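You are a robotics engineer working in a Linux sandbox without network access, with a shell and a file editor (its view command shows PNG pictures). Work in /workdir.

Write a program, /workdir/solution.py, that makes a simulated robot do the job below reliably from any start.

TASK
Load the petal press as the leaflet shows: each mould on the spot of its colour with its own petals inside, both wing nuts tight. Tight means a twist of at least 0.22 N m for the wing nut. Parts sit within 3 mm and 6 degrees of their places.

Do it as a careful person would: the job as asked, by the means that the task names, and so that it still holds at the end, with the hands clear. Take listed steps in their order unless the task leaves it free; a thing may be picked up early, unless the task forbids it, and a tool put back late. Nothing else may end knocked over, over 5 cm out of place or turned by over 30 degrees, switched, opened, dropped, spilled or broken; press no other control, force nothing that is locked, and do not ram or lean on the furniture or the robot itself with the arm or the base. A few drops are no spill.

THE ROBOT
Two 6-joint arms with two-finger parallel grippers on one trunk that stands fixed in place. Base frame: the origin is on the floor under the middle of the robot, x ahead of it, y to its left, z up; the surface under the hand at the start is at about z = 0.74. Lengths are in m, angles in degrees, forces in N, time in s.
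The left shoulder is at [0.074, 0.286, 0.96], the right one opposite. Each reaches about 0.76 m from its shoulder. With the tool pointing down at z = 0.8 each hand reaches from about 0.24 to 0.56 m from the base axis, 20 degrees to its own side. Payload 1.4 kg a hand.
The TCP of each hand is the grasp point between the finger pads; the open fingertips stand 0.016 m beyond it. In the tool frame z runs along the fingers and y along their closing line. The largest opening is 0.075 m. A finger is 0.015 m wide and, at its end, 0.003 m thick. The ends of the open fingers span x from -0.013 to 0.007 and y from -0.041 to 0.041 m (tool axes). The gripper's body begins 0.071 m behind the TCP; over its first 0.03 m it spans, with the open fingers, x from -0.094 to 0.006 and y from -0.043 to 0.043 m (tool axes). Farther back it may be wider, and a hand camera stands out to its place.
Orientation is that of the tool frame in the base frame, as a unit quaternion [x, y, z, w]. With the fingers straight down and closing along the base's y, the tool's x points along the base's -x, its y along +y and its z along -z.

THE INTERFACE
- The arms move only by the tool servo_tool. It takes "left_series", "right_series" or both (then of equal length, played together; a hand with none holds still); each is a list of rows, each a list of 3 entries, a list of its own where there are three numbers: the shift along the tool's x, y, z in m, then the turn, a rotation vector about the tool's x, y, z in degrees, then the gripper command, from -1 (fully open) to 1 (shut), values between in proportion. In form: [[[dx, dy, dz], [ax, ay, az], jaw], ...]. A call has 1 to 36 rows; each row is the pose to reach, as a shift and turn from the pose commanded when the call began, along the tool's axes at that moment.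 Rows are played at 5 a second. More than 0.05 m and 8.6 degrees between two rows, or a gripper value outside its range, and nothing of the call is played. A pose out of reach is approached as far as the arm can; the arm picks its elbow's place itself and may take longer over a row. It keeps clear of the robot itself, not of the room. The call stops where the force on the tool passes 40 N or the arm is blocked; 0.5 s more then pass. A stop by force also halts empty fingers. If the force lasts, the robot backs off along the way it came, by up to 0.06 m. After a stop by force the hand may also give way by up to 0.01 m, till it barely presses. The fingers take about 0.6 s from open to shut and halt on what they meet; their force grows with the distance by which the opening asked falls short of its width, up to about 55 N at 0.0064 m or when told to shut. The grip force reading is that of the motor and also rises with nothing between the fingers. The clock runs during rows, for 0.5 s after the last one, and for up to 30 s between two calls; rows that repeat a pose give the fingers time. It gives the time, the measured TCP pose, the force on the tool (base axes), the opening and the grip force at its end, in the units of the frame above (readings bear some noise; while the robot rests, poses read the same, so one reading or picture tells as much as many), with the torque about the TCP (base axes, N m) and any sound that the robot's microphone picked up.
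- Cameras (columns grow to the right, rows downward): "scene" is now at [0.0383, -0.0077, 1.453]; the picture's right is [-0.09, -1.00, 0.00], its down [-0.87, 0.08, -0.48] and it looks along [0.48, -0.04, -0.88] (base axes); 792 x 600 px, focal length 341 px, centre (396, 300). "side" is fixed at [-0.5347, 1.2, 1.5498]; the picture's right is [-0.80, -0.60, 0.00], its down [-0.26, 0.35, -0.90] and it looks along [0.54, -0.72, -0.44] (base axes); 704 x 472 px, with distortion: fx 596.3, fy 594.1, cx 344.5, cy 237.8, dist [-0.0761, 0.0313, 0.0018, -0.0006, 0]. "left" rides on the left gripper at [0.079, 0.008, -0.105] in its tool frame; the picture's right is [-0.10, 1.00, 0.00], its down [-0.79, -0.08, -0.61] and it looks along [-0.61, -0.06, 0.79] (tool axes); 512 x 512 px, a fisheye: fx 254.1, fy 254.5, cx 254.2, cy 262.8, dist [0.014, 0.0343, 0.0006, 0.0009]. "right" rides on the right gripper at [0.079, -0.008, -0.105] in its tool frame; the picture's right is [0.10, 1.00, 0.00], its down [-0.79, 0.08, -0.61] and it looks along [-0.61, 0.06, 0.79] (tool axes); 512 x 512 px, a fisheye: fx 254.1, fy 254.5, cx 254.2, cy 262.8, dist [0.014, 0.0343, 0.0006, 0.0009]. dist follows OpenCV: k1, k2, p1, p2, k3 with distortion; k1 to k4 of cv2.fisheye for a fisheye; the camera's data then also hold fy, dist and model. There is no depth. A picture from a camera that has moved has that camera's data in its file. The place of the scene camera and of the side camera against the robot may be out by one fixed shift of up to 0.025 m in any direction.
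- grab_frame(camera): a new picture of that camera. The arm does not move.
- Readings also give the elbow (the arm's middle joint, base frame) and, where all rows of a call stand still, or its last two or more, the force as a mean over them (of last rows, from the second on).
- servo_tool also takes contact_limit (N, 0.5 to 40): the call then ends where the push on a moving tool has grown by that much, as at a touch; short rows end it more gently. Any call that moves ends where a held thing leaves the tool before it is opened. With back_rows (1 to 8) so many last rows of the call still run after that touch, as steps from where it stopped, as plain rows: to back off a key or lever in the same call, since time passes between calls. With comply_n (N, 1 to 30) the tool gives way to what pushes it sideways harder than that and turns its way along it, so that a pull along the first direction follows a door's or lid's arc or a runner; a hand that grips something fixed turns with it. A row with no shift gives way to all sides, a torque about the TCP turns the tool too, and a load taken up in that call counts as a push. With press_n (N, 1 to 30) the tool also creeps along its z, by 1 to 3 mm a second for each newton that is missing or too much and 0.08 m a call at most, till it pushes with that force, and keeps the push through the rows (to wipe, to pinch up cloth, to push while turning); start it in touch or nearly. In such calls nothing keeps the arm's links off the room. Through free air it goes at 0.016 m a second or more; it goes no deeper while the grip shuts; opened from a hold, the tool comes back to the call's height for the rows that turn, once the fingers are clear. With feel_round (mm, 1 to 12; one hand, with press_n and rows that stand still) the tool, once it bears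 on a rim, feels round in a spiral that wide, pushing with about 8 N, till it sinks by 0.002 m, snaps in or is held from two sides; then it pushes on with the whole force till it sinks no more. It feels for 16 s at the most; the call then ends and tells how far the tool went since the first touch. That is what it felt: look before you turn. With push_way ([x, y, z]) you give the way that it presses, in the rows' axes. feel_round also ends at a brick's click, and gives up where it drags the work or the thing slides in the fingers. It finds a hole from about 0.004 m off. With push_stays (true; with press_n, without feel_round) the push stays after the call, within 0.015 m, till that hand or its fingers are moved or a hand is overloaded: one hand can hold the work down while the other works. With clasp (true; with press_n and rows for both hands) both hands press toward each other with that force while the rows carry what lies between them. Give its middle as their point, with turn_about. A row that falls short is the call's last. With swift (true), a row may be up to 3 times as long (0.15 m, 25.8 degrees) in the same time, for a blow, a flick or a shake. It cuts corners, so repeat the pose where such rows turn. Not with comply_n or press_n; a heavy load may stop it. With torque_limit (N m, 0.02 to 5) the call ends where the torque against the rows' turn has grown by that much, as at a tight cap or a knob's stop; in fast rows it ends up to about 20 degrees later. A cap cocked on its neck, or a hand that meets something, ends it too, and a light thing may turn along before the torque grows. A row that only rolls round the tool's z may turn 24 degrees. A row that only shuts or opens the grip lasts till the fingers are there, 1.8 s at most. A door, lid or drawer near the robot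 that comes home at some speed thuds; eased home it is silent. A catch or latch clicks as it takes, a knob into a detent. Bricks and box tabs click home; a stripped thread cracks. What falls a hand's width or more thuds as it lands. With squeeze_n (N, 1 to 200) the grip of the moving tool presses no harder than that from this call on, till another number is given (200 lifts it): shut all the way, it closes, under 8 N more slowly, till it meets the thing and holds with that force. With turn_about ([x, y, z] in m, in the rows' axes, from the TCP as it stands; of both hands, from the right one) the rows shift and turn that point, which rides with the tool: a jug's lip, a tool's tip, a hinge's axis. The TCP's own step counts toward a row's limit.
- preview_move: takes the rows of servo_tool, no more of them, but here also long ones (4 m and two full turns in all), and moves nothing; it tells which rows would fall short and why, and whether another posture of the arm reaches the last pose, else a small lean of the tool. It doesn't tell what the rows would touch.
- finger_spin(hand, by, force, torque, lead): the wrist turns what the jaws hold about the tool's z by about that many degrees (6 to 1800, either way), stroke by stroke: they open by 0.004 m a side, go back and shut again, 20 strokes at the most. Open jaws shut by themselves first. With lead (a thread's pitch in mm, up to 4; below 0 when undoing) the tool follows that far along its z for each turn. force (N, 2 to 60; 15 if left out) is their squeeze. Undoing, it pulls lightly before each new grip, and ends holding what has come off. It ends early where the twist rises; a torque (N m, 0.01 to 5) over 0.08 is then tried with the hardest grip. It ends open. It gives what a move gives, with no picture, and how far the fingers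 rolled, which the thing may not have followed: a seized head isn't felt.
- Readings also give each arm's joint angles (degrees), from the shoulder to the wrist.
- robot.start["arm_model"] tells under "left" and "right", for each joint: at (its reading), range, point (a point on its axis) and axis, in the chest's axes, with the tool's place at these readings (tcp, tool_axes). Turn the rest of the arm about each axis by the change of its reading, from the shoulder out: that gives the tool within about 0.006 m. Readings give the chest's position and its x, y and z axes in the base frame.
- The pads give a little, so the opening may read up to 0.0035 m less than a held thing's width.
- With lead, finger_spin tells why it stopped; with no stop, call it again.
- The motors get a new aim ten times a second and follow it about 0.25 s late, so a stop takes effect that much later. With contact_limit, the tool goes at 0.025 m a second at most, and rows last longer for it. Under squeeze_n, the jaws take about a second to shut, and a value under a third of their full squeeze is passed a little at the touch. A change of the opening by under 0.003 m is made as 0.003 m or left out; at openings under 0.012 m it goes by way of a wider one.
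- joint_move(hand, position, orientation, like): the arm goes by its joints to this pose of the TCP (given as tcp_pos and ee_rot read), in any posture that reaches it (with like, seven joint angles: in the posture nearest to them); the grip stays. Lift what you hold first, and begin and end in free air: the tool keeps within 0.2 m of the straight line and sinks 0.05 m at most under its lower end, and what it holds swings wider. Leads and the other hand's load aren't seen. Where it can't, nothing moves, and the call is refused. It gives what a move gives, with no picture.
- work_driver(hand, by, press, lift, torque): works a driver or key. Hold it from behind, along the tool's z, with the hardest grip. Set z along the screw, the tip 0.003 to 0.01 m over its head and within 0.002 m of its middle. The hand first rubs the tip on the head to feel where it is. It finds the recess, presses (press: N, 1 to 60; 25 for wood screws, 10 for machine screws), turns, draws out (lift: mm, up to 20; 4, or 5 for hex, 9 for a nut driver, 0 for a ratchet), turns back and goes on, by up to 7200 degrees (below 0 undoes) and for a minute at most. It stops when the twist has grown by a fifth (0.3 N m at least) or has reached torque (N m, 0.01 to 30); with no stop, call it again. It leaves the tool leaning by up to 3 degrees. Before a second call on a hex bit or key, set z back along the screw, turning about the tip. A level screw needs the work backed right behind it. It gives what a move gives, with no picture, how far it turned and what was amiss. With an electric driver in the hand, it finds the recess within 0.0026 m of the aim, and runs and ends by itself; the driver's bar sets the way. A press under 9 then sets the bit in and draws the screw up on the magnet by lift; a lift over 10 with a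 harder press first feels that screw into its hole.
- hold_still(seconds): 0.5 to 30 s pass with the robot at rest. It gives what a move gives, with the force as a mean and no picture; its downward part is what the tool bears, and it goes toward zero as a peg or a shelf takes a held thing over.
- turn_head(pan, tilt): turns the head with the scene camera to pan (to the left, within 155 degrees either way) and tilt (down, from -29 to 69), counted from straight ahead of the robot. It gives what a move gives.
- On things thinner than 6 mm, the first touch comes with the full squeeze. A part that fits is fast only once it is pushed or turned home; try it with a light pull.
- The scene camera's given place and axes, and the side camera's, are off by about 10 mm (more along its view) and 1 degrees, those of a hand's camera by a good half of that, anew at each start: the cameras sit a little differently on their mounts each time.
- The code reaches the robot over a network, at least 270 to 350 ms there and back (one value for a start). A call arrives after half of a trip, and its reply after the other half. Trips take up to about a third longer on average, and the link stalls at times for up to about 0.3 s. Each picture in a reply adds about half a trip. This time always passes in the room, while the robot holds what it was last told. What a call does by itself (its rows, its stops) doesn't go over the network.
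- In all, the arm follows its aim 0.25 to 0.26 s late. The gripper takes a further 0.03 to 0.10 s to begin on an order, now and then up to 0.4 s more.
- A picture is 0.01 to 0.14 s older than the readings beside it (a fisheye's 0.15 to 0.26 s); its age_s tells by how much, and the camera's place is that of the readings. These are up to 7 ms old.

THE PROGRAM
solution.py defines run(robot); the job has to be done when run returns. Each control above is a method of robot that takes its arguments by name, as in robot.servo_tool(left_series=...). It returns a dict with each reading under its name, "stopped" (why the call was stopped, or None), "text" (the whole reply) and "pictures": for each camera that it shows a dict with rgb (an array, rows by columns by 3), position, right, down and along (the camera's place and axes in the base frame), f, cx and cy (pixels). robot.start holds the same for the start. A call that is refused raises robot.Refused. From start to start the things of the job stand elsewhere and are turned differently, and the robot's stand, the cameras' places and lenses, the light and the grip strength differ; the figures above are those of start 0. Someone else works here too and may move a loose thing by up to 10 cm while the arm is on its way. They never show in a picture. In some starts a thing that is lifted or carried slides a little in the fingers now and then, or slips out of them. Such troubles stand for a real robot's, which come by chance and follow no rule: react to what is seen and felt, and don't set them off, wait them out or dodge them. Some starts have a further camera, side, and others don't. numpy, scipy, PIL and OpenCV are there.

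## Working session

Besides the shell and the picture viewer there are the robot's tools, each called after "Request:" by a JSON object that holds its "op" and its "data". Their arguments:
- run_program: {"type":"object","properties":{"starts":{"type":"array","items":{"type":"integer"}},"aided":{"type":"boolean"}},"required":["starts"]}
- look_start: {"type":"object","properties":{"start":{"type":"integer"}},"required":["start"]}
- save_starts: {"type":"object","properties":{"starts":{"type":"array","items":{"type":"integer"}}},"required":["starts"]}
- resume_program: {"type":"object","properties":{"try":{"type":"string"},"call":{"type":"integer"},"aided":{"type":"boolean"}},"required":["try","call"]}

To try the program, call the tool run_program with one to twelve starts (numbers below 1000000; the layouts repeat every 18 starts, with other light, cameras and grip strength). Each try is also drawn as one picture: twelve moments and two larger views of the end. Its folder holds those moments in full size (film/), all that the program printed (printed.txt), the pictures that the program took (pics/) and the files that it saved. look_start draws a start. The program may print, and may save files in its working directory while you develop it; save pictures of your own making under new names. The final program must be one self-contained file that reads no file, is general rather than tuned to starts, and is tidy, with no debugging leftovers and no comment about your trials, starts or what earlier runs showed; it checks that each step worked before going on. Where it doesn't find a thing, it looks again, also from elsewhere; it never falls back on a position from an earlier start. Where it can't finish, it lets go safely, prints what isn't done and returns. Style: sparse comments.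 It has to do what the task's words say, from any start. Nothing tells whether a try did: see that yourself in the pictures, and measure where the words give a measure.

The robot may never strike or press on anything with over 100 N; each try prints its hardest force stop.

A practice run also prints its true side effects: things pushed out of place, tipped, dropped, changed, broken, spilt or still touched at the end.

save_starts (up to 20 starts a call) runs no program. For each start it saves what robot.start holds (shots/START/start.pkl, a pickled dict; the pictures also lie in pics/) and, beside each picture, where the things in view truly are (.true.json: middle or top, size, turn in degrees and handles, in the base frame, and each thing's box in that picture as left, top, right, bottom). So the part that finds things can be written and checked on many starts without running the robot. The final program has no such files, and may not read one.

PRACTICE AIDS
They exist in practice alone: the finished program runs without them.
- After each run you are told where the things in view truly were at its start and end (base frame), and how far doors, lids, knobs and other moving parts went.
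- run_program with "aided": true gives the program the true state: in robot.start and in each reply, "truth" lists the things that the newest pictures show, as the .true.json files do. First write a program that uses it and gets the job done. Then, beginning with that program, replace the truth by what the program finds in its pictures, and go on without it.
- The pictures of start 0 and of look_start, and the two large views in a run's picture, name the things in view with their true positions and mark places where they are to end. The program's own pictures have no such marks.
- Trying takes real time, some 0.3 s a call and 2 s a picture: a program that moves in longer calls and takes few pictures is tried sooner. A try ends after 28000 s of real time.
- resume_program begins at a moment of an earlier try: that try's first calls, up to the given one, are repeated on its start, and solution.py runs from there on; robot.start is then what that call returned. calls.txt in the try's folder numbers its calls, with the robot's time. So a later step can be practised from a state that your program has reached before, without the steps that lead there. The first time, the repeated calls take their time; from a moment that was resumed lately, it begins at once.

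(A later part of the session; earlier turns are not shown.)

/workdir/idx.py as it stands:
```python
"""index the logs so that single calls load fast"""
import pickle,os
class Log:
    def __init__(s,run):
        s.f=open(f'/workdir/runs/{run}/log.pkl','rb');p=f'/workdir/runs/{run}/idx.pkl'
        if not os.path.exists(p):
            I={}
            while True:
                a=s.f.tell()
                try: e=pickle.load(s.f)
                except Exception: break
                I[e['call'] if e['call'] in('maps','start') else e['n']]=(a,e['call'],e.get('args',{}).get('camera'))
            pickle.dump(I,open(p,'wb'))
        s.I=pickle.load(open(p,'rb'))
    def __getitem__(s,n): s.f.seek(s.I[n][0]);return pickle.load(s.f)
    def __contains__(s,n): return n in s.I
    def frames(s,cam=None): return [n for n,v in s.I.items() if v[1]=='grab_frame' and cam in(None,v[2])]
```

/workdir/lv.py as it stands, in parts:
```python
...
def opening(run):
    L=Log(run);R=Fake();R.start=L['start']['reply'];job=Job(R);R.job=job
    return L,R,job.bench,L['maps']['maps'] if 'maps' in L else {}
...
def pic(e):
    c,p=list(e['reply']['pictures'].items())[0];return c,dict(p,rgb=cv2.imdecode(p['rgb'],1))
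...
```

```bash
cd /workdir && cat src/parts.py src/world.py src/find.py
```

```text
# ---------------------------------------------------------------- the kit

PAIRS = {"white": "pink", "blue": "red", "teal": "orange", "yellow": "purple"}
PETALS = {
    "pink": mirrored([(2.7, -21), (6.8, -9.5), (10.6, 3.6), (12, 13.6), (9.3, 19.6), (4.5, 21)]),
    "red": mirrored([(2.5, -17.5), (12, -6), (15.5, 4.5), (12.8, 12.5), (5, 17.5)]),
    "orange": mirrored([(2.2, -13.5), (11.5, -4), (17, 5.5), (14.8, 10.5), (6, 13.5)]),
    "purple": mirrored([(3, -21.5), (7, -13), (8.5, -3), (7.3, 6), (4.5, 14.5), (1, 21.5)]),
}
HOLLOW = {"pink": 0.0, "red": 1.5, "orange": 1.5, "purple": 0.5}
MOULD = mirrored([(22, -27), (22, 18), (13, 27)])
PLATE, RIB, PITCH, STUD, STUD_TOP = 15.4, 5.0, 49.6, 124.2, 84.0
HEIGHT = {"base": PLATE, "lower": 15.5, "petal": 7.0, "lid": 14.0, "sleeve": 34.0, "bar": 14.0, "washer": 6.0,
          "nut": 11.0}


def base_shape():
    s = Shape().solid(prism(rectangle(-145, 145, -41.9, 41.9), 0, PLATE), "slate")
    for k, colour in enumerate(PAIRS):
        x = PITCH * (k - 1.5)
        s.mark(circle(10.9, x, 0, 32), PLATE, colour, "slate").mark(circle(4, x, -37), PLATE, colour, "slate")
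        for g in (1, -1):
            s.solid(prism([(x + g * 22.8, 27.7), (x + g * 14.5, 27.7), (x + g * 22.8, 19.4)], PLATE, PLATE + RIB),
                    "slate")
    for x in PITCH * np.arange(-2, 3):
        s.solid(prism(rectangle(x - 2, x + 2, -27.7, 27.7), PLATE, PLATE + RIB), "slate")
    for g in (1, -1):
        s.solid(prism(rectangle(-101.2, 101.2, g * 27.7, g * 31.6), PLATE, PLATE + RIB), "slate")
        s.solid(prism(circle(3.55, g * STUD, 0, 16), PLATE, STUD_TOP), "steel")
    return s.done()


def lower_shape(colour):
    s = Shape().solid(prism(MOULD, 0, HEIGHT["lower"]), colour)
    for x in (15.5, -15.5):
        s.solid(np.r_[prism(circle(1.6, x, -19.5, 10), HEIGHT["lower"], 24.2), at(circle(0.6, x, -19.5, 10), 26.4)],
                "steel")
    return s.done()


def lid_shape(colour):
    top, petal = HEIGHT["lid"], PAIRS[colour]
    s = Shape().solid(prism(MOULD, 0, top), colour)
    s.mark(0.6 * (PETALS[petal] + (0, HOLLOW[petal] + 5)), top, petal, colour)
    for x in (15.5, -15.5):
        s.mark(circle(2.4, x, -19.5, 12), top, "hole", colour)
    return s.done()


def petal_shape(colour):
    return Shape().solid(prism(PETALS[colour], 0, HEIGHT["petal"]), colour).done()


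def ring_shape(radius, height, paint, bore=4.85):
    return Shape().solid(prism(circle(radius), 0, height), paint).mark(circle(bore), height, "hole", paint)


def bar_shape():
    s = Shape().solid(prism(rectangle(-142.2, 142.2, -16, 16), 0, HEIGHT["bar"]), "beech")
    for x in (STUD, -STUD):
        s.mark(circle(4.85, x), HEIGHT["bar"], "hole", "beech")
    return s.done()


def nut_shape():
    s = ring_shape(8, HEIGHT["nut"], "brass", 4.6)
    wing = [(7.5, 3), (15.5, 7), (18.8, 15), (18.3, 19.5), (15.5, 21.5), (12.5, 19.5), (7.5, 11)]
    for g in (1, -1):
        s.solid([(g * x, y, z) for x, z in wing for y in (-1.8, 1.8)], "brass")
    return s.done()


def board_shape():
    s = Shape().solid(prism(rectangle(-104, 104, -27, 27), 0, 6), "beech")
    for x in (-78, -26, 26, 78):
        s.solid(prism(rectangle(x - 5, x + 5, -10, 10), 6, 16), "beech", False)
    return s.done()


TIP, FRONT, BACK = 16.0, 6.0, -7.9


def finger_section(depth, side, grow=0.0, count=2):
    inner = np.interp(depth, (0, 26.8, 60, 85), (-0.5, 0.65, 2.8, 2.8)) - grow
    outer = np.interp(depth, (0, 26.8, 60, 85), (1.56, 6.5, 20.4, 34)) + grow
    return [(x, side * y, TIP - depth + grow * (depth == 0)) for y in (inner, outer)
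            for x in np.linspace(FRONT + grow, BACK - 0.9 * depth - grow, count)]


def finger_shape(side, grow=0.0):
    s = Shape()
    for a, b in ((0, 26.8), (26.8, 60), (60, 85)):
        s.solid(finger_section(a, side, grow) + finger_section(b, side, grow), "black", b < 85 and not grow)
    r = s.done().rows
    inner, front = (r[:, 7] * side < -0.9) | (r[:, 13] * side < -0.9), r[:, 0] > (FRONT - 0.1) * MM
    keep = (front & ~inner & (r[:, 2] > (TIP - 52) * MM)) | (~front & inner & (r[:, 2] > (TIP - 40) * MM))
    s.rows, s.rank = r[keep], s.rank[keep]
    return s


def palm_shape():
    s = Shape().solid(prism(rectangle(-94, 10, -55, 55), -110, -60), "black", False)
    return s.solid(prism(circle(36, -44, 0, 12), -230, -100), "black", False).done()


# ---------------------------------------------------------------- what is where: one Kalman filter

def lever(link, start, end):
    link = link.copy()
    link[:3] += np.cross(link[3:].T, end - start).T
    return link


def sigmas(xy, z, tilt, yaw):
    return np.array([xy * MM, xy * MM, z * MM, tilt * DEG, tilt * DEG, yaw * DEG])


class Body:
    """A rigid thing whose pose is estimated against its parent: the room, the press or a hand."""

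    def __init__(self, world, name, kind=None, shape=None, paint=None):
        self.world, self.name, self.kind, self.shape, self.paint = world, name, kind, shape, paint
        self.at = world.claim(self, 6)
        self.parent, self.local = None, np.eye(4)
        self.known = self.sure = False
        self.seen, self.support = 0, 0.0

    def put(self, T, sigma, parent=None):
        self.local = T if parent is None else inv(parent.pose()) @ T
        self.parent, self.known = parent, True
        self.world.reset(self.at, sigma)

    def hang(self, parent):
        """Changes the parent, and keeps the pose and all that is known about it."""
        T, L = self.pose(), self.link()
        if parent is not None:
            L -= lever(parent.link(), parent.pose()[:3, 3], T[:3, 3])
        F = np.eye(len(self.world.P))
        F[self.at] = np.kron(np.eye(2), T[:3, :3].T) @ L
        self.world.P = F @ self.world.P @ F.T
        self.local, self.parent = T if parent is None else inv(parent.pose()) @ T, parent

    def doubt(self, shifts, turns, about):
        """Allows for shifts, and turns about a point, of about these sizes in the room's axes."""
        T, turns = self.pose(), np.reshape(turns, (-1, 3))
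        V = np.r_[np.c_[shifts, np.zeros_like(shifts)], np.c_[np.cross(turns, T[:3, 3] - about), turns]]
        V = V @ np.kron(np.eye(2), T[:3, :3])
        self.world.P[np.ix_(self.at, self.at)] += V.T @ V

    def pose(self, x=None):
        T = self.local if x is None else self.local @ twist(x[self.at])
        return T if self.parent is None else self.parent.pose(x) @ T

    def link(self):
        T = self.pose()
        if self.parent is None:
            L = np.zeros((6, len(self.world.P)))
        else:
            L = lever(self.parent.link(), self.parent.pose()[:3, 3], T[:3, 3])
        L[:3, self.at[:3]] = L[3:, self.at[3:]] = T[:3, :3]
        return L

    def absorb(self, x):
        self.local = self.local @ twist(x[self.at])

    def missed(self):
        return self.seen >= 12 and self.support < 0.42


class World:
    NOISE = 3.0

    def __init__(self):
        self.nodes, self.P = [], np.zeros((0, 0))

    def claim(self, node, size):
        self.nodes.append(node)
        self.P = np.pad(self.P, (0, size))
        index = np.arange(len(self.P) - size, len(self.P))
        self.reset(index, 1e-5)
        return index

    def reset(self, index, sigma):
        self.fade(index, 0.0, sigma)

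    def fade(self, index, keep, sigma):
        self.P[index] *= keep
        self.P[:, index] *= keep
        self.P[index, index] += (1 - keep ** 2) * np.square(sigma)

    def loosen(self, index, sigma):
        self.P[index, index] += np.square(sigma)

    def absorb(self, x, P):
        for node in self.nodes:
            node.absorb(x)
        self.P = (P + P.T) / 2


class Match:
    """Brings the modelled edges onto one picture; x is the correction of the world found so far."""

    def __init__(self, world, view, camera, bodies, screens=()):
        self.world, self.view, self.camera, self.bodies, self.screens = world, view, camera, bodies, screens
        self.x = np.zeros(len(world.P))
        self.P = world.P.copy()

    def model(self, x, bodies):
        return self.camera.pose(x), [b.pose(x) for b in bodies]

    def edges(self, bodies, spacing):
        self.view.pose = self.camera.pose(self.x)
        others = [(b.shape, b.pose(self.x)) for b in self.bodies if b not in bodies]
        others += [(shape, node.pose(self.x)) for shape, node in self.screens if node not in bodies]
        return self.view.edges([(b.shape, b.pose(self.x)) for b in bodies], others, spacing)

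    def search(self, bodies, spacing, least=1.2, rounds=4):
        """Tries a grid along the most uncertain directions, as long as these shift the edges by pixels."""
        for _ in range(rounds):
            edges = self.edges(bodies, spacing)
            if len(edges) < 8:
                return
            plain = (edges.inner != edges.outer) & ~edges.shiny
            edges = edges[plain] if plain.sum() > 40 else edges
            edges = edges[::len(edges) // 160 + 1]
            eye, poses = self.model(self.x, bodies)
            P, uv, normal, J = self.view.place(edges, poses)
            eye, own = eye[:3, 3], self.camera.link()
            links = np.array([lever(b.link(), T[:3, 3], eye) - own for b, T in zip(bodies, poses)])
            G = (np.concatenate([J, np.cross((P - eye)[:, None], J)], 2) @ links[edges.owner]).reshape(-1, len(self.x))
            root = np.linalg.cholesky(self.P)
            M = G @ root
            size, way = np.linalg.eigh(M.T @ M / len(edges))
            size, way = np.sqrt(size[-3:]), root @ way[:, -3:]
            if size[-1] < least:
                return
            step = max(1.5, (np.prod(6.5 * size + 2) / 2500) ** (1 / 3))
            trials = grid(*[span(3.2, step / s) for s in size])
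            moved = (uv + (trials @ (G @ way).T).reshape(len(trials), -1, 2)).astype(np.float32)
            fits = self.view.contrast(edges, moved, normal.astype(np.float32), max(1.8, 0.9 * step))
            score = fits @ edges.weight / edges.weight.sum() - 0.006 * (trials ** 2).sum(1)
            self.x = self.x + way @ trials[score.argmax()]
            self.P = self.P - way * (size ** 2 / (size ** 2 + (0.65 * step) ** 2)) @ way.T

    def fit(self, bodies, spacing=4.0, windows=(3, 2, 1.4, 1, 0.8, 0.7)):
        """Returns the share of the edge samples that the picture confirms."""
        edges = self.edges(bodies, spacing)
        for b in bodies:
            b.seen, b.support = 0, 0.0
        if len(edges) < 6:
            return 0.0
        links = [node.link() for node in (self.camera, *bodies)]
        self.x, H, good = self.view.fit(edges, lambda x: self.model(x, bodies), links,
                                        np.linalg.inv(self.world.P) * World.NOISE, self.x, windows)
        self.P = np.linalg.inv(H) * World.NOISE
        for i in np.unique(edges.owner):
            mine = edges.owner == i
            bodies[i].seen, bodies[i].support = mine.sum(), np.average(good[mine], weights=edges.weight[mine])
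        return np.average(good, weights=edges.weight)


# ---------------------------------------------------------------- finding parts anywhere on the table

CELL = 2 * MM
CORNER = np.array([0.12, -0.78])
CELLS = (330, 730)


def cell_of(P):
    index = np.clip(np.rint((P[..., :2] - CORNER) / CELL).astype(int), 0, np.array(CELLS) - 1)
    return index[..., 0], index[..., 1]


def disc(radius):
    return cv2.getStructuringElement(cv2.MORPH_ELLIPSE, (2 * round(radius / CELL) + 1,) * 2)


def opened(mask, radius):
    return cv2.morphologyEx(mask.astype(np.uint8), cv2.MORPH_OPEN, disc(radius)) > 0


def distance_from(mask):
    return cv2.distanceTransform((~mask).astype(np.uint8), cv2.DIST_L2, 5) * CELL


def probes(body):
    """Groups of (points on the part in mm, paint, weight) that tell it from its surroundings; the first is central."""
    centre, paint = np.zeros((1, 2)), body.paint
    rim = np.r_[MOULD, (MOULD + np.roll(MOULD, 1, 0)) / 2]
    if body.kind == "base":
        spots = [(centre + (PITCH * (k - 1.5), 0), colour, 0.2) for k, colour in enumerate(PAIRS)]
        return [(centre, paint, 0.0), (grid((-136, -110, -50, 0, 50, 110, 136), (-35, 35)), paint, 1), *spots]
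    if body.kind == "bar":
        return [(centre + (STUD, 0), "hole", 0.5), (centre - (STUD, 0), "hole", 0.5),
                (grid((-136, -110, -70, -25, 25, 70, 110, 136), (-8, 8)), "wood", 1)]
    if body.kind == "lid":
        return [(centre, paint, -0.3), (rim * 0.75, paint, 1), (rim * 1.4, paint, -0.7), (centre, PAIRS[paint], 0.3)]
    if body.kind == "lower":
        return [(centre, paint, 0.1), (rim * 0.75, paint, 1), (rim * 1.4, paint, -0.7),
                (circle(4, 0, 3, 4), PAIRS[paint], -1)]
    if body.kind == "petal":
        return [(centre, paint, 0.1), (PETALS[paint] * 0.8, paint, 1), (PETALS[paint] * 1.5, paint, -0.7)]
    inside, outside = {"sleeve": (5, 27), "washer": (8, 19), "nut": (6, 27)}[body.kind]
    return [(centre, paint, 0.0), (circle(inside, n=8), paint, 1), (circle(outside, n=12), paint, -1),
            (circle(outside, n=12), "wood", 0.3)]


class Top:
    """A picture laid flat on the table."""
    LEVEL = TABLE + 12 * MM

    def __init__(self, view):
        self.view, self.eye, self.maps = view, view.pose[:3, 3].copy(), {}
        P = at(grid(*map(np.arange, CELLS)) * CELL + CORNER, self.LEVEL).reshape(*CELLS, 3)
        uv = view.lens.project(apply(inv(view.pose), P).astype(np.float32))
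        self.shown = view.lens.shows(uv)
        self.hue = hue(sample(view.image, uv))

    def like(self, paint):
        if paint not in self.maps:
            light = self.hue[2]
            if paint == "hole":
                ring = disc(10 * MM) - np.pad(disc(8 * MM), 1)
                value = cv2.dilate(np.clip((cv2.erode(light, ring) - light) / 0.7, 0, 1), disc(6 * MM))
            elif paint == "black":
                value = np.clip((math.log(105) - light) / 0.3, 0, 1) * (1 - self.like("brass") * (light > math.log(70)))
            else:
                wanted, wood = hue(PAINTS[paint]), hue(PAINTS["wood"])
                apart = math.hypot(wanted[0] - wood[0], wanted[1] - wood[1])
                off = np.hypot(self.hue[0] - wanted[0], self.hue[1] - wanted[1]) / max(0.16, 0.45 * apart)
                dim = (light - wanted[2]) / (0.75 if paint == "brass" else 0.55)
                value = 1 / (1 + np.square(np.square(off)) + np.square(np.square(dim)))
            self.maps[paint] = (value * self.shown).astype(np.float32)
        return self.maps[paint]

    def moved(self, P, z):
        """Points slid along their lines of sight to a height."""
        return self.eye + (P - self.eye) * (z - self.eye[2]) / (P[..., 2:] - self.eye[2])

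    def covered(self, things):
        mask = np.zeros(CELLS, np.uint8)
        for shape, T in things:
            for _, corners, _ in shape.solids:
                outline = np.stack(cell_of(self.moved(apply(T, corners), self.LEVEL))[::-1], -1)
                cv2.fillConvexPoly(mask, cv2.convexHull(outline.astype(np.int32)), 1)
        return mask > 0

    def guesses(self, body, area, count):
        groups = probes(body)
        first = cv2.blur(self.like(groups[0][1]), ({"bar": 11, "lid": 19}.get(body.kind, 7),) * 2) * area
        if body.kind == "bar":
            first *= first >= cv2.dilate(first, disc(10 * MM))
        else:
            first[1::2] = first[:, 1::2] = 0
        seeds = np.argwhere(first > 0.25)
        turns = {"base": 120, "bar": 360, "lid": 12, "lower": 12, "petal": 24}.get(body.kind, 1)
        yaws = np.arange(turns) * 2 * math.pi / turns
        R = rot_axis(2, yaws)[:, :2, :2]
        pad = 140
        flat_seeds = (seeds + pad) @ (CELLS[1] + 2 * pad, 1)
        score = np.zeros((len(seeds), turns), np.float32)
        for points, paint, weight in groups:
            like = np.pad(self.like(paint), pad).ravel()
            for p in (points - groups[0][0]) * MM / CELL:
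                offset = np.rint(R @ p).astype(int) @ (CELLS[1] + 2 * pad, 1)
                score += weight / len(points) * like[flat_seeds[:, None] + offset]
        found = []
        while len(found) < count and score.size and score.max() > 0.25:
            i, k = np.unravel_index(score.argmax(), score.shape)
            xy = seeds[i] * CELL + CORNER - R[k] @ groups[0][0][0] * MM
            found.append((score[i, k] / sum(max(g[2], 0) for g in groups), np.r_[xy, self.LEVEL], yaws[k]))
            score[norm(seeds - seeds[i]) * CELL < 24 * MM] = 0
        return [f for f in found if f[0] > found[0][0] - 0.3]

    def find(self, body, area, others, floors=(TABLE,)):
        """The best match of a part as (score, pose)."""
        best = (0.0, None)
        for colour, P, yaw in self.guesses(body, area & ~self.covered(others), 4):
            for floor in floors:
                x, y, _ = self.moved(P, floor + HEIGHT[body.kind] * MM * (0.5 if body.kind == "sleeve" else 0.8))
                fit, T = best_turn(self.view, body, flat(x, y, floor, yaw), others)
                best = max(best, (0.7 * fit + 0.3 * colour, T), key=lambda b: b[0])
        return best


def snap(view, shape, T, others, reach, swing):
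    """Slides and turns a level part until its edges meet the picture's."""
    pixel = norm(view.pose[:3, 3] - T[:3, 3]) / view.lens.f[0]
    score = 0.0
    for step in (max(1.6 * pixel, reach / 4), 0.6 * pixel):
        edges = view.edges([(shape, T)], others, np.clip(shape.radius / pixel / 9, 1, 10))
        if len(edges) < 10:
            return 0.0, T
        turn = max(step / shape.radius, swing / 4)
        trials = grid(span(reach, step), span(reach, step), [0], [0], [0], span(swing, turn))
        fits = view.sweep(edges, [T], T[:3, 3], trials, max(1.2, 0.9 * step / pixel))
        score, x = fits.max(), trials[fits.argmax()]
        T = pose(rot(x[3:]) @ T[:3, :3], T[:3, 3] + x[:3])
        reach, swing = step, min(swing, turn)
    return score, T


def best_turn(view, body, T, others):
    turns, swing = {"base": (1, 3), "bar": (1, 1.5), "lid": (8, 22), "lower": (8, 22), "petal": (6, 25),
                    "nut": (6, 15)}.get(body.kind, (1, 0))
    period = math.pi if body.kind == "nut" else 2 * math.pi
    return max((snap(view, body.shape, T @ flat(0, 0, 0, period * k / turns), others, 7 * MM, swing * DEG)
                for k in range(turns)), key=lambda s: s[0])
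```

```bash
cd /workdir && cat src/view.py src/snap.py src/devtail.py src/x2.py
```

```text
def shade(normal):
    return 0.62 + 0.38 * np.clip(normal[:, 2:], -0.3, 1)


def hue(colour):
    c = np.log(np.asarray(colour, np.float32) + 8)
    return c[..., 0] - c[..., 1], c[..., 1] - c[..., 2], c[..., 0] * 0.4 + c[..., 1] * 0.6


def likeness(colour, paint):
    """Whether colours could be these paints in any light, from 0 to 1; shadows are warmer."""
    seen, wanted = hue(colour), hue(COLOURS[paint])
    slack = np.where(SHINY[paint] | (paint == PAINT["hole"]), 9, 0.24 + 0.2 * np.hypot(*wanted[:2])).astype(np.float32)
    off = (np.square(seen[0] - wanted[0] - 0.03) + np.square(seen[1] - wanted[1] - 0.05)) / slack ** 2
    return 1 / (1 + off * off * off)


def sample(image, uv):
    flat_uv = np.ascontiguousarray(uv, np.float32).reshape(len(uv), -1, 2)
    out = cv2.remap(image, flat_uv, None, cv2.INTER_LINEAR, borderMode=cv2.BORDER_REPLICATE)
    return out.reshape(uv.shape[:-1] + image.shape[2:])


def cast(eye, points, things):
    """First solid on each ray from the eye: its range as a share of the point's, its paint and its normal."""
    d = points - eye
    n = len(d)
    reach, paint, normal = np.full(n, np.inf), np.full(n, PAINT["wood"]), np.tile(UP, (n, 1))
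    centres = np.concatenate([apply(T, s.centres) for s, T in things]) - eye
    radii = np.concatenate([s.radii for s, _ in things])
    along = unit(d) @ centres.T
    ray, solid = np.nonzero(((centres ** 2).sum(1) - along ** 2 < radii ** 2) & (along > -radii))
    if not len(ray):
        return reach, paint, normal
    N = np.concatenate([s.planes[..., :3] @ T[:3, :3].T for s, T in things]).astype(np.float32)
    height = np.concatenate([s.planes @ np.r_[apply(inv(T), eye), 1] for s, T in things]).astype(np.float32)
    rate = (N[solid] @ d[ray, :, None].astype(np.float32))[..., 0] + np.float32(1e-12)
    t = -height[solid] / rate
    enter = np.where(rate < 0, t, 0)
    face, first = enter.argmax(1), enter.max(1)
    hits = np.nonzero((first > 0) & (first < np.where(rate > 0, t, np.inf).min(1)))[0]
    hits = hits[np.argsort(-first[hits])]
    reach[ray[hits]] = first[hits]
    paint[ray[hits]] = np.concatenate([s.paints for s, _ in things])[solid[hits]]
    normal[ray[hits]] = N[solid[hits], face[hits]]
    return reach, paint, normal


class Edges:
    """Visible edge samples: owner, place and direction on the owner, and a filter matched to the colour step."""

    def __init__(self, **fields):
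        self.__dict__.update(fields)

    def __len__(self):
        return len(self.owner)

    def __getitem__(self, keep):
        return Edges(**{k: v[keep] for k, v in self.__dict__.items()})


class View:
    DIMMEST = 0.4
    SWELL = 8.0

    def __init__(self, picture):
        self.lens = Lens(picture)
        self.pose = camera_pose(picture)
        self.image = cv2.GaussianBlur(picture["rgb"].astype(np.float32), (0, 0), 0.6)
        self.balance()

    def balance(self):
        """Scales the colours so that the table top has its standard colour."""
        w, h = self.lens.size
        uv = np.stack(np.meshgrid(np.arange(4, w, 6), np.arange(4, h, 6)), -1).reshape(-1, 2)
        c = self.image[uv[:, 1], uv[:, 0]] + 1
        P = self.on_plane(uv, TABLE)
        rg, gb = np.log(c[:, 0] / c[:, 1]), np.log(c[:, 1] / c[:, 2])
        wood = (c[:, 0] > 80) & (rg > 0.04) & (rg < 0.4) & (gb > 0.18) & (gb < 0.75)
        wood &= (abs(P[:, 0] - 0.45) < 0.25) & (abs(P[:, 1]) < 0.8)
        if wood.sum() > 30:
            self.image *= COLOURS[PAINT["wood"]] / np.median(c[wood], 0)

    def pixels(self, P):
        return self.lens.project(apply(inv(self.pose), P))

    def on_plane(self, uv, z):
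        d = self.lens.rays(uv) @ self.pose[:3, :3].T
        return self.pose[:3, 3] + d * (z - self.pose[2, 3]) / np.minimum(d[..., 2:], -1e-3)

    def edges(self, things, others=(), spacing=4.0):
        eye = self.pose[:3, 3]
        parts = []
        for i, (shape, T) in enumerate(things):
            rows = shape.rows
            sight = apply(inv(T), eye) - rows[:, :3]
            scale = self.lens.f[0] / norm(sight)
            sight = unit(sight)
            one, two = (rows[:, 6:9] * sight).sum(1) > 0, (rows[:, 12:15] * sight).sum(1) > 0
            across = np.cross(rows[:, 3:6], sight)
            dense = shape.STEP * scale * norm(across) / spacing
            keep = np.where(rows[:, 20] > 0, one ^ two, one | two) & (shape.rank < dense)
            rows, one, two = rows[keep], one[keep], two[keep]
            across = unit(across[keep]) * scale[keep, None]
            rows[~one, 6:20] = rows[~one][:, [*range(12, 18), *range(6, 12), 19, 18]]
            width, width2 = (rows[:, 9:12] * across).sum(1), (rows[:, 15:18] * across).sum(1)
            both = one & two
            thin = np.where(both, np.minimum(abs(width), abs(width2)), abs(width)) < 2.5
            thin &= rows[:, 20] == 0
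            D = rows[:, 3:6] * np.sign(width)[:, None]
            N1, N2 = rows[:, 6:9] @ T[:3, :3].T, rows[:, 12:15] @ T[:3, :3].T
            part = np.c_[np.full(len(rows), i), rows[:, :3], D, apply(T, rows[:, :3]), N1, N2, rows[:, 18:20],
                         both, thin]
            parts.append(part[~(both & thin)])
        A = np.concatenate(parts)
        A = A[self.lens.shows(self.pixels(A[:, 7:10])) & (A[:, 9] > TABLE - 3 * MM)]
        P, N1, N2, both = A[:, 7:10], A[:, 10:13], A[:, 13:16], A[:, 18] > 0
        reach, behind, normal = cast(eye, P + 0.3 * MM * unit(N1 + N2), [*things, *others])
        inner, outer = A[:, 16].astype(int), np.where(both, A[:, 17], behind).astype(int)
        a, b = COLOURS[inner] * shade(N1), COLOURS[outer] * shade(np.where(both[:, None], N2, normal))
        spread = 900 * np.eye(3) + 0.04 * (a[:, :, None] * a[:, None] + b[:, :, None] * b[:, None])
        match = np.linalg.solve(spread, (b - a)[..., None])[..., 0]
        match /= np.maximum((match * (b - a)).sum(1), 1e-9)[:, None]
        shiny = SHINY[inner] | SHINY[outer]
        foot = ~both & (N2[:, 2] < -0.7) & ((P[:, 2] < TABLE + 2 * MM) | (reach < 1.02))
        weight = np.where(A[:, 19] > 0, 0.4, 1) * np.where(foot, 0.4, 1) * np.where(inner == outer, 0.6, 1)
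        light, dark = a.sum(1) ** 2, b.sum(1) ** 2
        found = Edges(glare=0.25 * (light - dark) / (light + dark) * ~shiny,
                      owner=A[:, 0].astype(int), P=A[:, 1:4], D=A[:, 4:7], match=match.astype(np.float32),
                      shiny=shiny, weight=weight, inner=inner, outer=outer, level=(a + b).sum(1).astype(np.float32))
        return found[(reach > 1) & (shiny | (norm(b - a) > 25))]

    def place(self, edges, poses):
        """World points, pixels, image normals, and the shift along each normal per unit of world shift."""
        T = np.asarray(poses)[edges.owner]
        P = np.einsum("nij,nj->ni", T[:, :3, :3], edges.P) + T[:, :3, 3]
        uv, J = self.lens.slopes(apply(inv(self.pose), P))
        J = J @ self.pose[:3, :3].T
        t = unit(np.einsum("nij,nj->ni", J, np.einsum("nij,nj->ni", T[:, :3, :3], edges.D)))
        return P, uv, np.c_[t[:, 1], -t[:, 0]], J

    def response(self, edges, uv, normal, span):
        """How much the picture looks like each expected step, every half pixel along its normal."""
        s = np.arange(-span - 2, span + 1.01, 0.5)
        c = sample(self.image, uv[:, None] + s[None, :, None] * normal[:, None])
        own, c = likeness(c[:, :-6], edges.inner[:, None]), c[:, 2:]
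        step = c[:, 4:] - c[:, :-4]
        r = 1.5 * (step @ edges.match[:, :, None])[..., 0]
        r[edges.shiny] = norm(step[edges.shiny]) / 70
        return s[4:-2], r / np.clip((c[:, 4:] + c[:, :-4]).sum(-1) / edges.level[:, None], self.DIMMEST, 1), own

    def peaks(self, edges, uv, normal, span, count=4):
        s, r, own = self.response(edges, uv, normal, span)
        a, b, c = r[:, :-4], r[:, 2:-2], r[:, 4:]
        top = (b > r[:, 1:-3]) & (b >= r[:, 3:-1]) & (b > 0.2)
        where = s[2:-2] + np.clip(0.5 * (a - c) / np.minimum(a - 2 * b + c, -1e-6), -0.5, 0.5)
        where -= edges.glare[:, None]
        strength = np.where(top, np.minimum(b, 0.8) / 0.8 * own[:, 2:-2], 0)
        best = np.argsort(-strength * (1 - 0.3 * abs(where) / span), 1)[:, :count]
        return np.take_along_axis(where, best, 1), np.take_along_axis(strength, best, 1)

    def contrast(self, edges, uv, normal, gap=1.8):
        """How well each sample fits at pixels uv (trials x samples x 2), from 0 to 1."""
        a, b = sample(self.image, uv - gap * normal), sample(self.image, uv + gap * normal)
        r = np.einsum("hnc,nc->hn", b - a, edges.match)
        r[:, edges.shiny] = norm((b - a)[:, edges.shiny]) / 70
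        r /= np.clip(np.einsum("hnc->hn", a + b) / edges.level, self.DIMMEST, 1)
        return np.clip(r, 0, 0.8) / 0.8 * (likeness(a, edges.inner) if self.lens.k is not None else 1)

    def sweep(self, edges, poses, about, trials, gap=1.8):
        """Mean fit for each small trial twist of the things about a point."""
        P, uv, normal, J = self.place(edges, poses)
        G = np.concatenate([J, np.cross((P - about)[:, None], J)], 2).astype(np.float32)
        moved = uv.astype(np.float32) + (trials.astype(np.float32) @ G.reshape(-1, 6).T).reshape(len(trials), -1, 2)
        return self.contrast(edges, moved, normal.astype(np.float32), gap) @ edges.weight / edges.weight.sum()

    def fit(self, edges, model, links, info, x, windows=(3, 2, 1.4, 1, 0.8, 0.7)):
        """Robust edge fit. model(x) gives the camera's and the things' poses, links their twists per unit of x.
        Each outline may swell or shrink a little, as blur and glare make it do."""
        for stage in (windows[:3], windows[3:]):
            self.pose, poses = model(x)
            P, uv, normal, J = self.place(edges, poses)
            where, strength = self.peaks(edges, uv, normal, 2 * stage[0] + 1)
            g = np.einsum("ni,nij->nj", normal, J)
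            G = np.c_[g, np.cross(P - self.pose[:3, 3], g)]
            groups = []
            for i in np.unique(edges.owner):
                B = links[i + 1].copy()
                B[:3] += np.cross(B[3:].T, self.pose[:3, 3] - poses[i][:3, 3]).T
                groups.append((edges.owner == i, B - links[0]))
            moved, outline = np.zeros(len(edges)), edges.inner != edges.outer
            for window in stage:
                like = strength * np.exp(-0.5 * ((where - moved[:, None]) / window) ** 2)
                total = like.sum(1) + 1e-9
                target = (like * where).sum(1) / total
                w = edges.weight * total / (total + 0.25) / max(window, 0.8) ** 2
                H, b = info.copy(), -info @ x
                swell = w * outline / (np.bincount(edges.owner, w * outline)[edges.owner] + self.SWELL)
                for m, B in groups:
                    GW = G[m].T * w[m]
                    GW -= np.outer(GW @ outline[m], swell[m])
                    H += B.T @ (GW @ G[m]) @ B
                    b += B.T @ (GW @ target[m])
                step = np.linalg.solve(H, b)
                for m, B in groups:
                    moved[m] = G[m] @ (B @ step)
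                    moved[m] += outline[m] * np.clip(swell[m] @ (target - moved)[m], -0.6, 0.6)
            x = x + step
        self.pose = model(x)[0]
        return x, H, (strength * (abs(where - moved[:, None]) < 1.0)).max(1) > 0.35


def grid(*axes):
    return np.stack(np.meshgrid(*axes, indexing="ij"), -1).reshape(-1, len(axes))


def span(limit, step):
    n = int(math.ceil(limit / step - 0.3))
    return np.arange(-n, n + 1) * step

import pickle, time, traceback
np.set_printoptions(precision=1,suppress=True,linewidth=200)
def show(T): return '(%.1f %.1f %.1f y%.1f t%.1f)'%(T[0,3]/MM,T[1,3]/MM,(T[2,3]-TABLE*(T[2,3]>.5))/MM,yaw_of(T)/DEG,tilt_of(T)/DEG)
def snapshot(B):
    N=B.world.nodes
    def enc(v): return ('node',N.index(v)) if isinstance(v,(Body,Arm)) else v
    skip=('world','shape','robot','chain','fingers','screens','at')
    return dict(P=B.world.P,nodes=[{k:enc(v) for k,v in n.__dict__.items() if k not in skip and not(k=='reply' and v.get('pictures'))} for n in N])
def restore(B,S,maps):
    N=B.world.nodes;B.world.P=S['P'].copy();B.__dict__.update(maps)
    for n,d in zip(N,S['nodes']):
        for k,v in d.items(): setattr(n,k,N[v[1]] if isinstance(v,tuple) and v and isinstance(v[0],str) and v[0]=='node' else v.copy() if isinstance(v,np.ndarray) else v)
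def readlog(f):
    L=[]
    with open(f,'rb') as h:
        while True:
            try: L.append(pickle.load(h))
            except Exception: return L

cv2.setNumThreads(0)
class Logged:
    def __init__(s,r): s.r=r;s.start=r.start;s.Refused=r.Refused;s.n=0;s.t=0;s.f=open('log.pkl','wb');s.txt=open('notes.txt','w');s.bench=None;s.maps=False;s.put(dict(call='start',reply=dict(r.start)))
    def put(s,e): pickle.dump(dict(e,n=s.n),s.f);s.f.flush()
    def __getattr__(s,name):
        def call(**k):
            B=s.bench;st=pickle.dumps(snapshot(B))
            if not s.maps and hasattr(B,'mapped'): s.maps=True;s.put(dict(call='maps',maps={a:getattr(B,a) for a in('table','from_edge','from_tall','wall','mapped')}))
            try: r=getattr(s.r,name)(**k)
            except s.Refused as e: note('REFUSED',name,e);raise
            s.n+=1;s.t=r.get('t',s.t);e=dict(r)
            e['pictures']={c:dict(p,rgb=cv2.imencode('.png',p['rgb'],[cv2.IMWRITE_PNG_COMPRESSION,1])[1]) for c,p in (r.get('pictures') or {}).items()}
            s.put(dict(call=name,args=k,reply=e,state=st))
            extra=[l for l in r['text'].split('\n') if not l.startswith(('t:','left_','right_','chest','head pan','left joints allow','right joints allow'))]
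            if extra and name!='grab_frame': note('TEXT',name,extra)
            return r
        return call
LOG=None
def note(*a): print('%d t%.0f'%(LOG.n,LOG.t),*[round(float(x),2) if isinstance(x,(float,np.floating)) else np.array(x) if isinstance(x,tuple) else x for x in a],file=LOG.txt,flush=True)
def record(*a): pass
import builtins
def print(*a,**k):
    if 'file' in k: builtins.print(*a,**k)
    else: note('PRINT',*a)
def run(robot):
    global LOG
    LOG=Logged(robot);t0=time.time();job=Job(LOG);LOG.bench=job.bench
    try: main(job)
    except Exception: note(traceback.format_exc());builtins.print(traceback.format_exc()[-600:])
    builtins.print('real',round(time.time()-t0),'cpu',round(time.process_time()),'calls',LOG.n)
def main(job): job.work()
def main(job):
    global TIGHT
    job.prepare();ok=[job.fill(s) for s in job.stages];s=int(os.getcwd().split('start')[-1])
    for i,n in enumerate(job.bench.nuts):
        NUT_HOLDS[:]=[h[:4]+(3*((k+i)%2),) for k,h in enumerate(NUT_HOLDS)]
        if job.seated(n): job.tighten(n)
    if s%3==0 and n in job.tight:
        for TIGHT in(.3,.6,.8,1.0,1.3):
            note('RAMP',TIGHT);job.wrench(n)
    job.survey();builtins.print('stages',ok,'tight',len(job.tight),'t',round(LOG.t))
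```

View /workdir/start0/pics/000_scene.png

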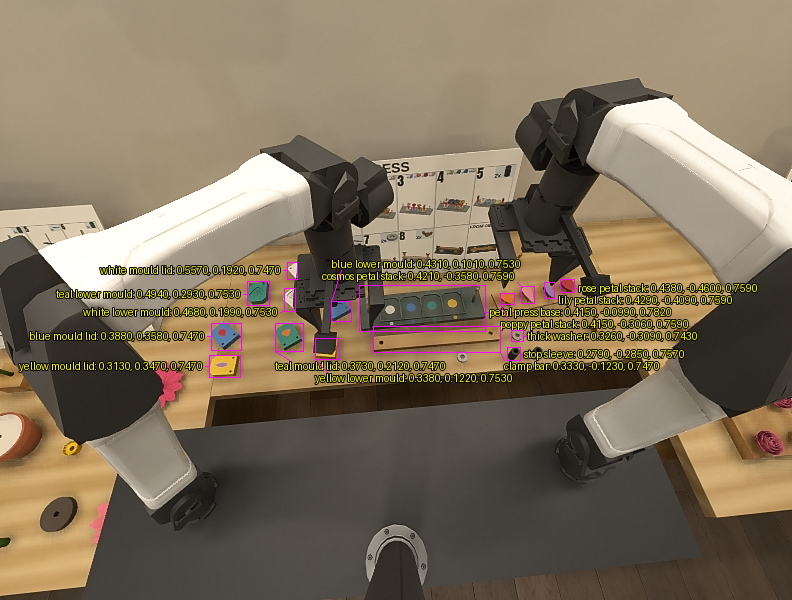

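```bash
cd /workdir && cat lv.py sm.py | head -120; ls runs/ | tail -15; ls runs/009_start0 runs/009_start0/film
```

```text
"""lv.py run n1 n2 ... [o] [c=x0,y0,x1,y1] [s=scale] [k=cols] : pictures of a log (o: overlay of the state after it)"""
from dev import *
import dev
exec(open('/workdir/src/snap.py').read())
class Fake:
    def grab_frame(self,camera): return dict(pictures={camera:self.pic})
from idx import Log
def opening(run):
    L=Log(run);R=Fake();R.start=L['start']['reply'];job=Job(R);R.job=job
    return L,R,job.bench,L['maps']['maps'] if 'maps' in L else {}
def state(L,B,maps,n):
    while 'state' not in L[n]: n+=1
    restore(B,pickle.loads(L[n]['state']),maps)
def notes(run,word): return [(int(l.split()[0]),l.strip()) for l in open(f'/workdir/runs/{run}/notes.txt') if word in l and l[0].isdigit()]
def runs(k): return sorted([r.split('/')[-1] for r in glob.glob(f'/workdir/runs/{k}_*')],key=lambda r:int(r.split('start')[1]))
def pic(e):
    c,p=list(e['reply']['pictures'].items())[0];return c,dict(p,rgb=cv2.imdecode(p['rgb'],1))
if __name__=='__main__':
    A=sys.argv[2:];O=dict(a.split('=') for a in A if '=' in a);L,R,B,maps=opening(sys.argv[1]);ims=[]
    crop=eval(O.get('c','110,130,400,390'));s=int(O.get('s',2))
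    for n in [int(a) for a in A if a.isdigit()]:
        while L[n]['call']!='grab_frame': n+=1
        c,p=pic(L[n]);v=View(p)
        if 'o' in A and n+1 in L:
            restore(B,pickle.loads(L[n+1]['state']),maps);a=B.arms[c=='right'];v.pose=(B.head if c=='scene' else a.camera).pose()
            m=draw(v,B.things(),[] if c=='scene' else [(sh,nd.pose()) for sh,nd in a.screens],s,crop)
        else:
            m=cv2.resize((255*np.clip(p['rgb'][crop[1]:crop[3],crop[0]:crop[2],::-1]/255,0,1)**float(O.get('g',.8))).astype('uint8'),None,fx=s,fy=s,interpolation=cv2.INTER_CUBIC)
        m=np.ascontiguousarray(m);cv2.putText(m,'%d %s'%(n,c),(5,18),0,0.6,(0,255,255),2);ims.append(m)
    mont(ims,O.get('f','a.png'),int(O.get('k',min(3,len(ims)))),1,flip=False)
"""short story of runs: sm.py 009 [starts]"""
import sys,glob,re
def ab(n):
    for a,b in(('lower mould','M'),(' petals','P'),(' lid','L'),('clamp bar','BAR'),('sleeve ','S'),('washer ','W'),('nut ','N'),('white','w'),('blue','b'),('teal','t'),('yellow','y'),('pink','w'),('red','b'),('orange','t'),('purple','y'),(' M','M')): n=n.replace(a,b)
    return n
runs=sorted(glob.glob(f'runs/{sys.argv[1]}_start*'),key=lambda r:int(r.split('start')[1]))
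for r in runs:
    s=r.split('start')[1]
    if sys.argv[2:] and s not in sys.argv[2:]: continue
    o=[];last=None
    for l in open(r+'/notes.txt'):
        m=re.match(r'(\d+) t(\d+) (\w+) ?(.*)',l)
        if not m: continue
        n,t,k,x=m.groups()
        if k=='PLAN':
            g=re.match(r'(.*) (left|right) (\S+) (\S+) (\S+) (\w+)',x);o.append(' |%s %s:%s%s%s%s '%(n,ab(g[1]),g[2][0],g[3],'x'*(g[4]=='44.0'),'>'*(g[6]=='False')))
        elif k=='PECK': o.append('.')
        elif k=='THREAD': o.append('T%.0f'%float(x))
        elif k=='RESULT':
            if 'True False' in x: o.append(' BAD'+re.search(r'\[.*\]',x)[0].replace('  ',' '))
        elif k=='PRINT':
            x=ab(re.sub(r'stopped: stopped in row.*hand\):|; the comm.*|the |is |where it was','',x))[:60]
            if x!=last or o[-1]not in('+',' <%s>'%x): o.append(' <%s>'%x)
            else: o.append('+')
            last=x
        elif k in('STIRRED','TWISTED','WRENCH','RAMP','FOUND','DONE'): o.append(' %s:%s %s'%(n,k,re.sub(r' +',' ',x)[:34]))
        elif k=='Traceback': o.append(' CRASH')
    print('==',s,'t',t,''.join(o))
008_start4
008_start5
008_start6
009_start0
009_start10
009_start12
009_start14
009_start15
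009_start16
009_start17
009_start3
009_start5
009_start6
009_start8
009_start9
runs/009_start0:
calls.txt
film
film.png
idx.pkl
log.pkl
notes.txt
pics
printed.txt
solution.py

runs/009_start0/film:
00_0s.png
01_73s.png
02_172s.png
03_453s.png
04_752s.png
05_919s.png
06_1089s.png
07_1335s.png
08_1731s.png
09_2128s.png
10_2484s.png
11_2616s.png
```

```bash
cd /workdir && grep -h "PRINT" runs/009_*/notes.txt | sed -E 's/^[0-9]+ t[0-9]+ PRINT //' | cut -c1-70 | sort | uniq -c | sort -rn | head -50
```

```text
     39 found no way to fit pink petals, red petals, orange petals, purple pet
     33 found no way to fit washer 1, washer 2
     31 found no way to fit pink petals, orange petals, purple petals
     28 found no way to fit pink petals, orange petals
     23 found no way to fit pink petals, red petals, orange petals
     21 found no way to fit nut 1, nut 2
     18 found no way to fit nut 1
     15 the left arm stopped: stopped in row 5 (left hand): the arm was blocke
     15 nut 2 is not where it was
     14 found no way to fit red petals, orange petals, purple petals
     14 found no way to fit orange petals
     13 sleeve 1 is not where it was
     13 found no way to fit pink petals
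     12 sleeve 2 is not where it was
     11 the left arm stopped: stopped in row 4 (left hand): the arm was blocke
     11 nut 1 is not where it was
      9 found no way to fit washer 2
      9 found no way to fit sleeve 1
      9 found no grip to tighten nut 2
      8 the left arm stopped: stopped in row 6 (left hand): the arm was blocke
      8 found no way to fit sleeve 2
      6 the left arm stopped: stopped in row 8 (left hand): the arm was blocke
      6 the grip on red petals failed
      4 the left arm stopped: stopped in row 6 (left hand): the force on the t
      4 the grip on sleeve 1 failed
      3 yellow lower mould is not where it was
      3 white lid is not where it was
      3 the left arm stopped: stopped in row 7 (left hand): the arm was blocke
      3 the left arm stopped: stopped in row 10 (left hand): the arm was block
      3 orange petals is not where it was
      3 found no way to fit teal lid
      2 the right arm stopped: stopped in row 18 (right hand): the arm was blo
      2 the left arm stopped: stopped in row 5 (left hand): the force on the t
      2 the left arm stopped: stopped in row 3 (left hand): the arm was blocke
      2 the left arm stopped: stopped in row 22 (left hand): the arm was block
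      2 teal lower mould is not where it was
      2 purple petals is not where it was
      2 pink petals is not where it was
      2 clamp bar does not go in
      2 blue lower mould does not go in
      1 yellow lower mould does not go in
      1 yellow lid is not where it was
      1 white lower mould is not where it was
      1 white lid does not go in
      1 washer 2 is not where it was
      1 washer 1 is not where it was
      1 the right arm stopped: stopped in row 7 (right hand): the held thing l
      1 the right arm stopped: stopped in row 6 (right hand): the held thing l
      1 the right arm stopped: stopped in row 31 (right hand): the arm was blo
      1 the right arm stopped: stopped in row 21 (right hand): the arm was blo
```

```bash
cd /workdir && cat > an30.py <<'E'
from lv import *
ims=[]
for r in ['009_start0','009_start10']:
    L,R,B,maps=opening(r)
    n=1
    while L[n]['call']!='grab_frame': n+=1
    c,p=pic(L[n]);ims.append(cv2.resize(p['rgb'][100:440,90:700,::-1],None,fx=2,fy=2,interpolation=cv2.INTER_CUBIC))
cv2.imwrite('a.png',np.vstack(ims))
E
python an30.py; cat dev.py mock.py
```

```text
import pickle,glob,sys,json,time,os
os.environ['OPENBLAS_NUM_THREADS']='1'
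for _f in [f for f in('kin','cam','shape','view','parts','world','find','arm','bench','plan','job') if os.path.exists(f'/workdir/src/{f}.py')]: exec(compile(open(f'/workdir/src/{_f}.py').read(),_f,'exec'))
from mont import mont
np.set_printoptions(precision=2,suppress=True,linewidth=200)
def T_of(r,h): return pose(Rotation.from_quat(r[h+'_ee_rot']).as_matrix(), r[h+'_tcp_pos'])
def draw(v,things,others=(),s=3,crop=None,spacing=3,gamma=0.8):
    e=v.edges(things,others,spacing);P,uv,n,J=v.place(e,[T for _,T in things])
    m=cv2.resize((255*np.clip(v.image[...,::-1]/255,0,1)**gamma).astype('uint8'),None,fx=s,fy=s,interpolation=cv2.INTER_CUBIC)
    if len(e):
      w,st=v.peaks(e,uv,n,3);ok=((abs(w)<1)*st).max(1)>0.3
      for p,o in zip((uv+.5)*s-.5,ok): cv2.circle(m,(int(p[0]*16),int(p[1]*16)),14,(0,255,0) if o else (0,0,255),-1,cv2.LINE_AA,4)
    if crop: m=m[crop[1]*s:crop[3]*s,crop[0]*s:crop[2]*s]
    return m
from scipy.spatial import cKDTree
def dshape(build,p,h=0.02):
    s0=build(p);D=[]
    for k in range(len(p)):
        q=np.array(p,float);q[k]+=h;s=build(q)
        key=lambda r:np.c_[r[:,:3],0.01*(r[:,6:9]+r[:,12:15])]
        j=cKDTree(key(s.rows)).query(key(s0.rows))[1];d=s.rows[j,:3]-s0.rows[:,:3];t=s.rows[j,3:6]
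        d-=t*(d*t).sum(1)[:,None];d[norm(d)>h*MM*80]=0;D.append(d/h)
    return s0,cKDTree(s0.rows[:,:3]),np.stack(D,-1)
def linear(v,e,poses,win=0.8):
    P,uv,n,J=v.place(e,poses);wh,st=v.peaks(e,uv,n,2*win+1.5)
    like=st*np.exp(-.5*(wh/win)**2);tot=like.sum(1)+1e-9
    return P,np.einsum('ni,nij->nj',n,J),(like*wh).sum(1)/tot,e.weight*tot/(tot+.25),uv,n
def note(*a): print(*a)
def show(T): return '(%.1f %.1f %.1f y%.1f t%.1f)'%(T[0,3]/MM,T[1,3]/MM,(T[2,3]-TABLE*(T[2,3]>.5))/MM,yaw_of(T)/DEG,tilt_of(T)/DEG)
def record(*a): pass
"""dry run of the job from a logged survey, with ideal arms and no pictures"""
from lv import *
import dev
V='v' in sys.argv
def nt(*a):
    if V or a[0] in('PLAN','WRENCH'): OUT.append(a)
dev.note=nt
def dry(run):
    L,R,B0,maps=opening(run);job=Job(R);B=job.bench
    n=[n for n in L if L[n]['call']=='grab_frame'][6]+1
    restore(B,pickle.loads(L[n]['state']),maps);stat=dict(rows=0,gap=1,x=1)
    def play(s,path,**k):
        for e in path:
            q,s.opening=e if isinstance(e,tuple) else (e,s.opening)
            T=s.pose(q=q);stat['rows']+=1
            if not np.allclose(q,s.rest): stat['x']=min(stat['x'],(apply(T,Room.POINTS)[:,0]-Room.RADII).min())
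        s.q=s.goal=q;s.parked=False
        if 'squeeze_n' in k: s.width=job.w
        elif s.opening>0 or not(s.holding or job.wr): s.width=s.opening
    Arm.play=play;Arm.led=lambda s,p:list(p);Arm.strain=lambda *a,**k:0
    for a in B.arms: a.bias*=0
    def look(s,arm):
        for b in s.parts: b.seen,b.support=20,1.
    Bench.look=look;Bench.survey=lambda s:None;Bench.picture=lambda s,c:None
    g=job.grasp;job.wr=False
    def grasp(arm,body,grip): job.w=grip.width;g(arm,body,grip)
    job.grasp=grasp
    rel=job.release
    def release(arm,parent):
        b=arm.holding;rel(arm,parent)
        if parent: b.local[2,3]=job.seats(b)[0][2,3]
    job.release=release
    t=time.time();ok=[job.fill(s) for s in job.stages]
    for nut in B.nuts:
        if job.seated(nut):
            try: job.run_down(nut);job.wr=True;job.wrench(nut)
            except Trouble as e: print(e)
            job.wr=False
    job.survey();print(run,round(time.time()-t,1),'ALL' if all(ok) else ok,stat)
for run in [a for a in sys.argv[1:] if '_' in a]:
    OUT=[];seen=set();dev.print=lambda *a:(str(a) in seen or print(*a),seen.add(str(a)))
    dry(run)
    if V:
        for o in OUT: print(*o)
    else: print('   ',' '.join('%s:%s%d/%.0f%s'%(o[1][:3],o[2][0],o[3],o[5],('x' if o[4]==44 else '')+('' if o[6] else '>')) if o[0]=='PLAN' else 'W%s%d/%d/%d'%(o[1][0],o[3],o[2],o[4]) for o in OUT))
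```

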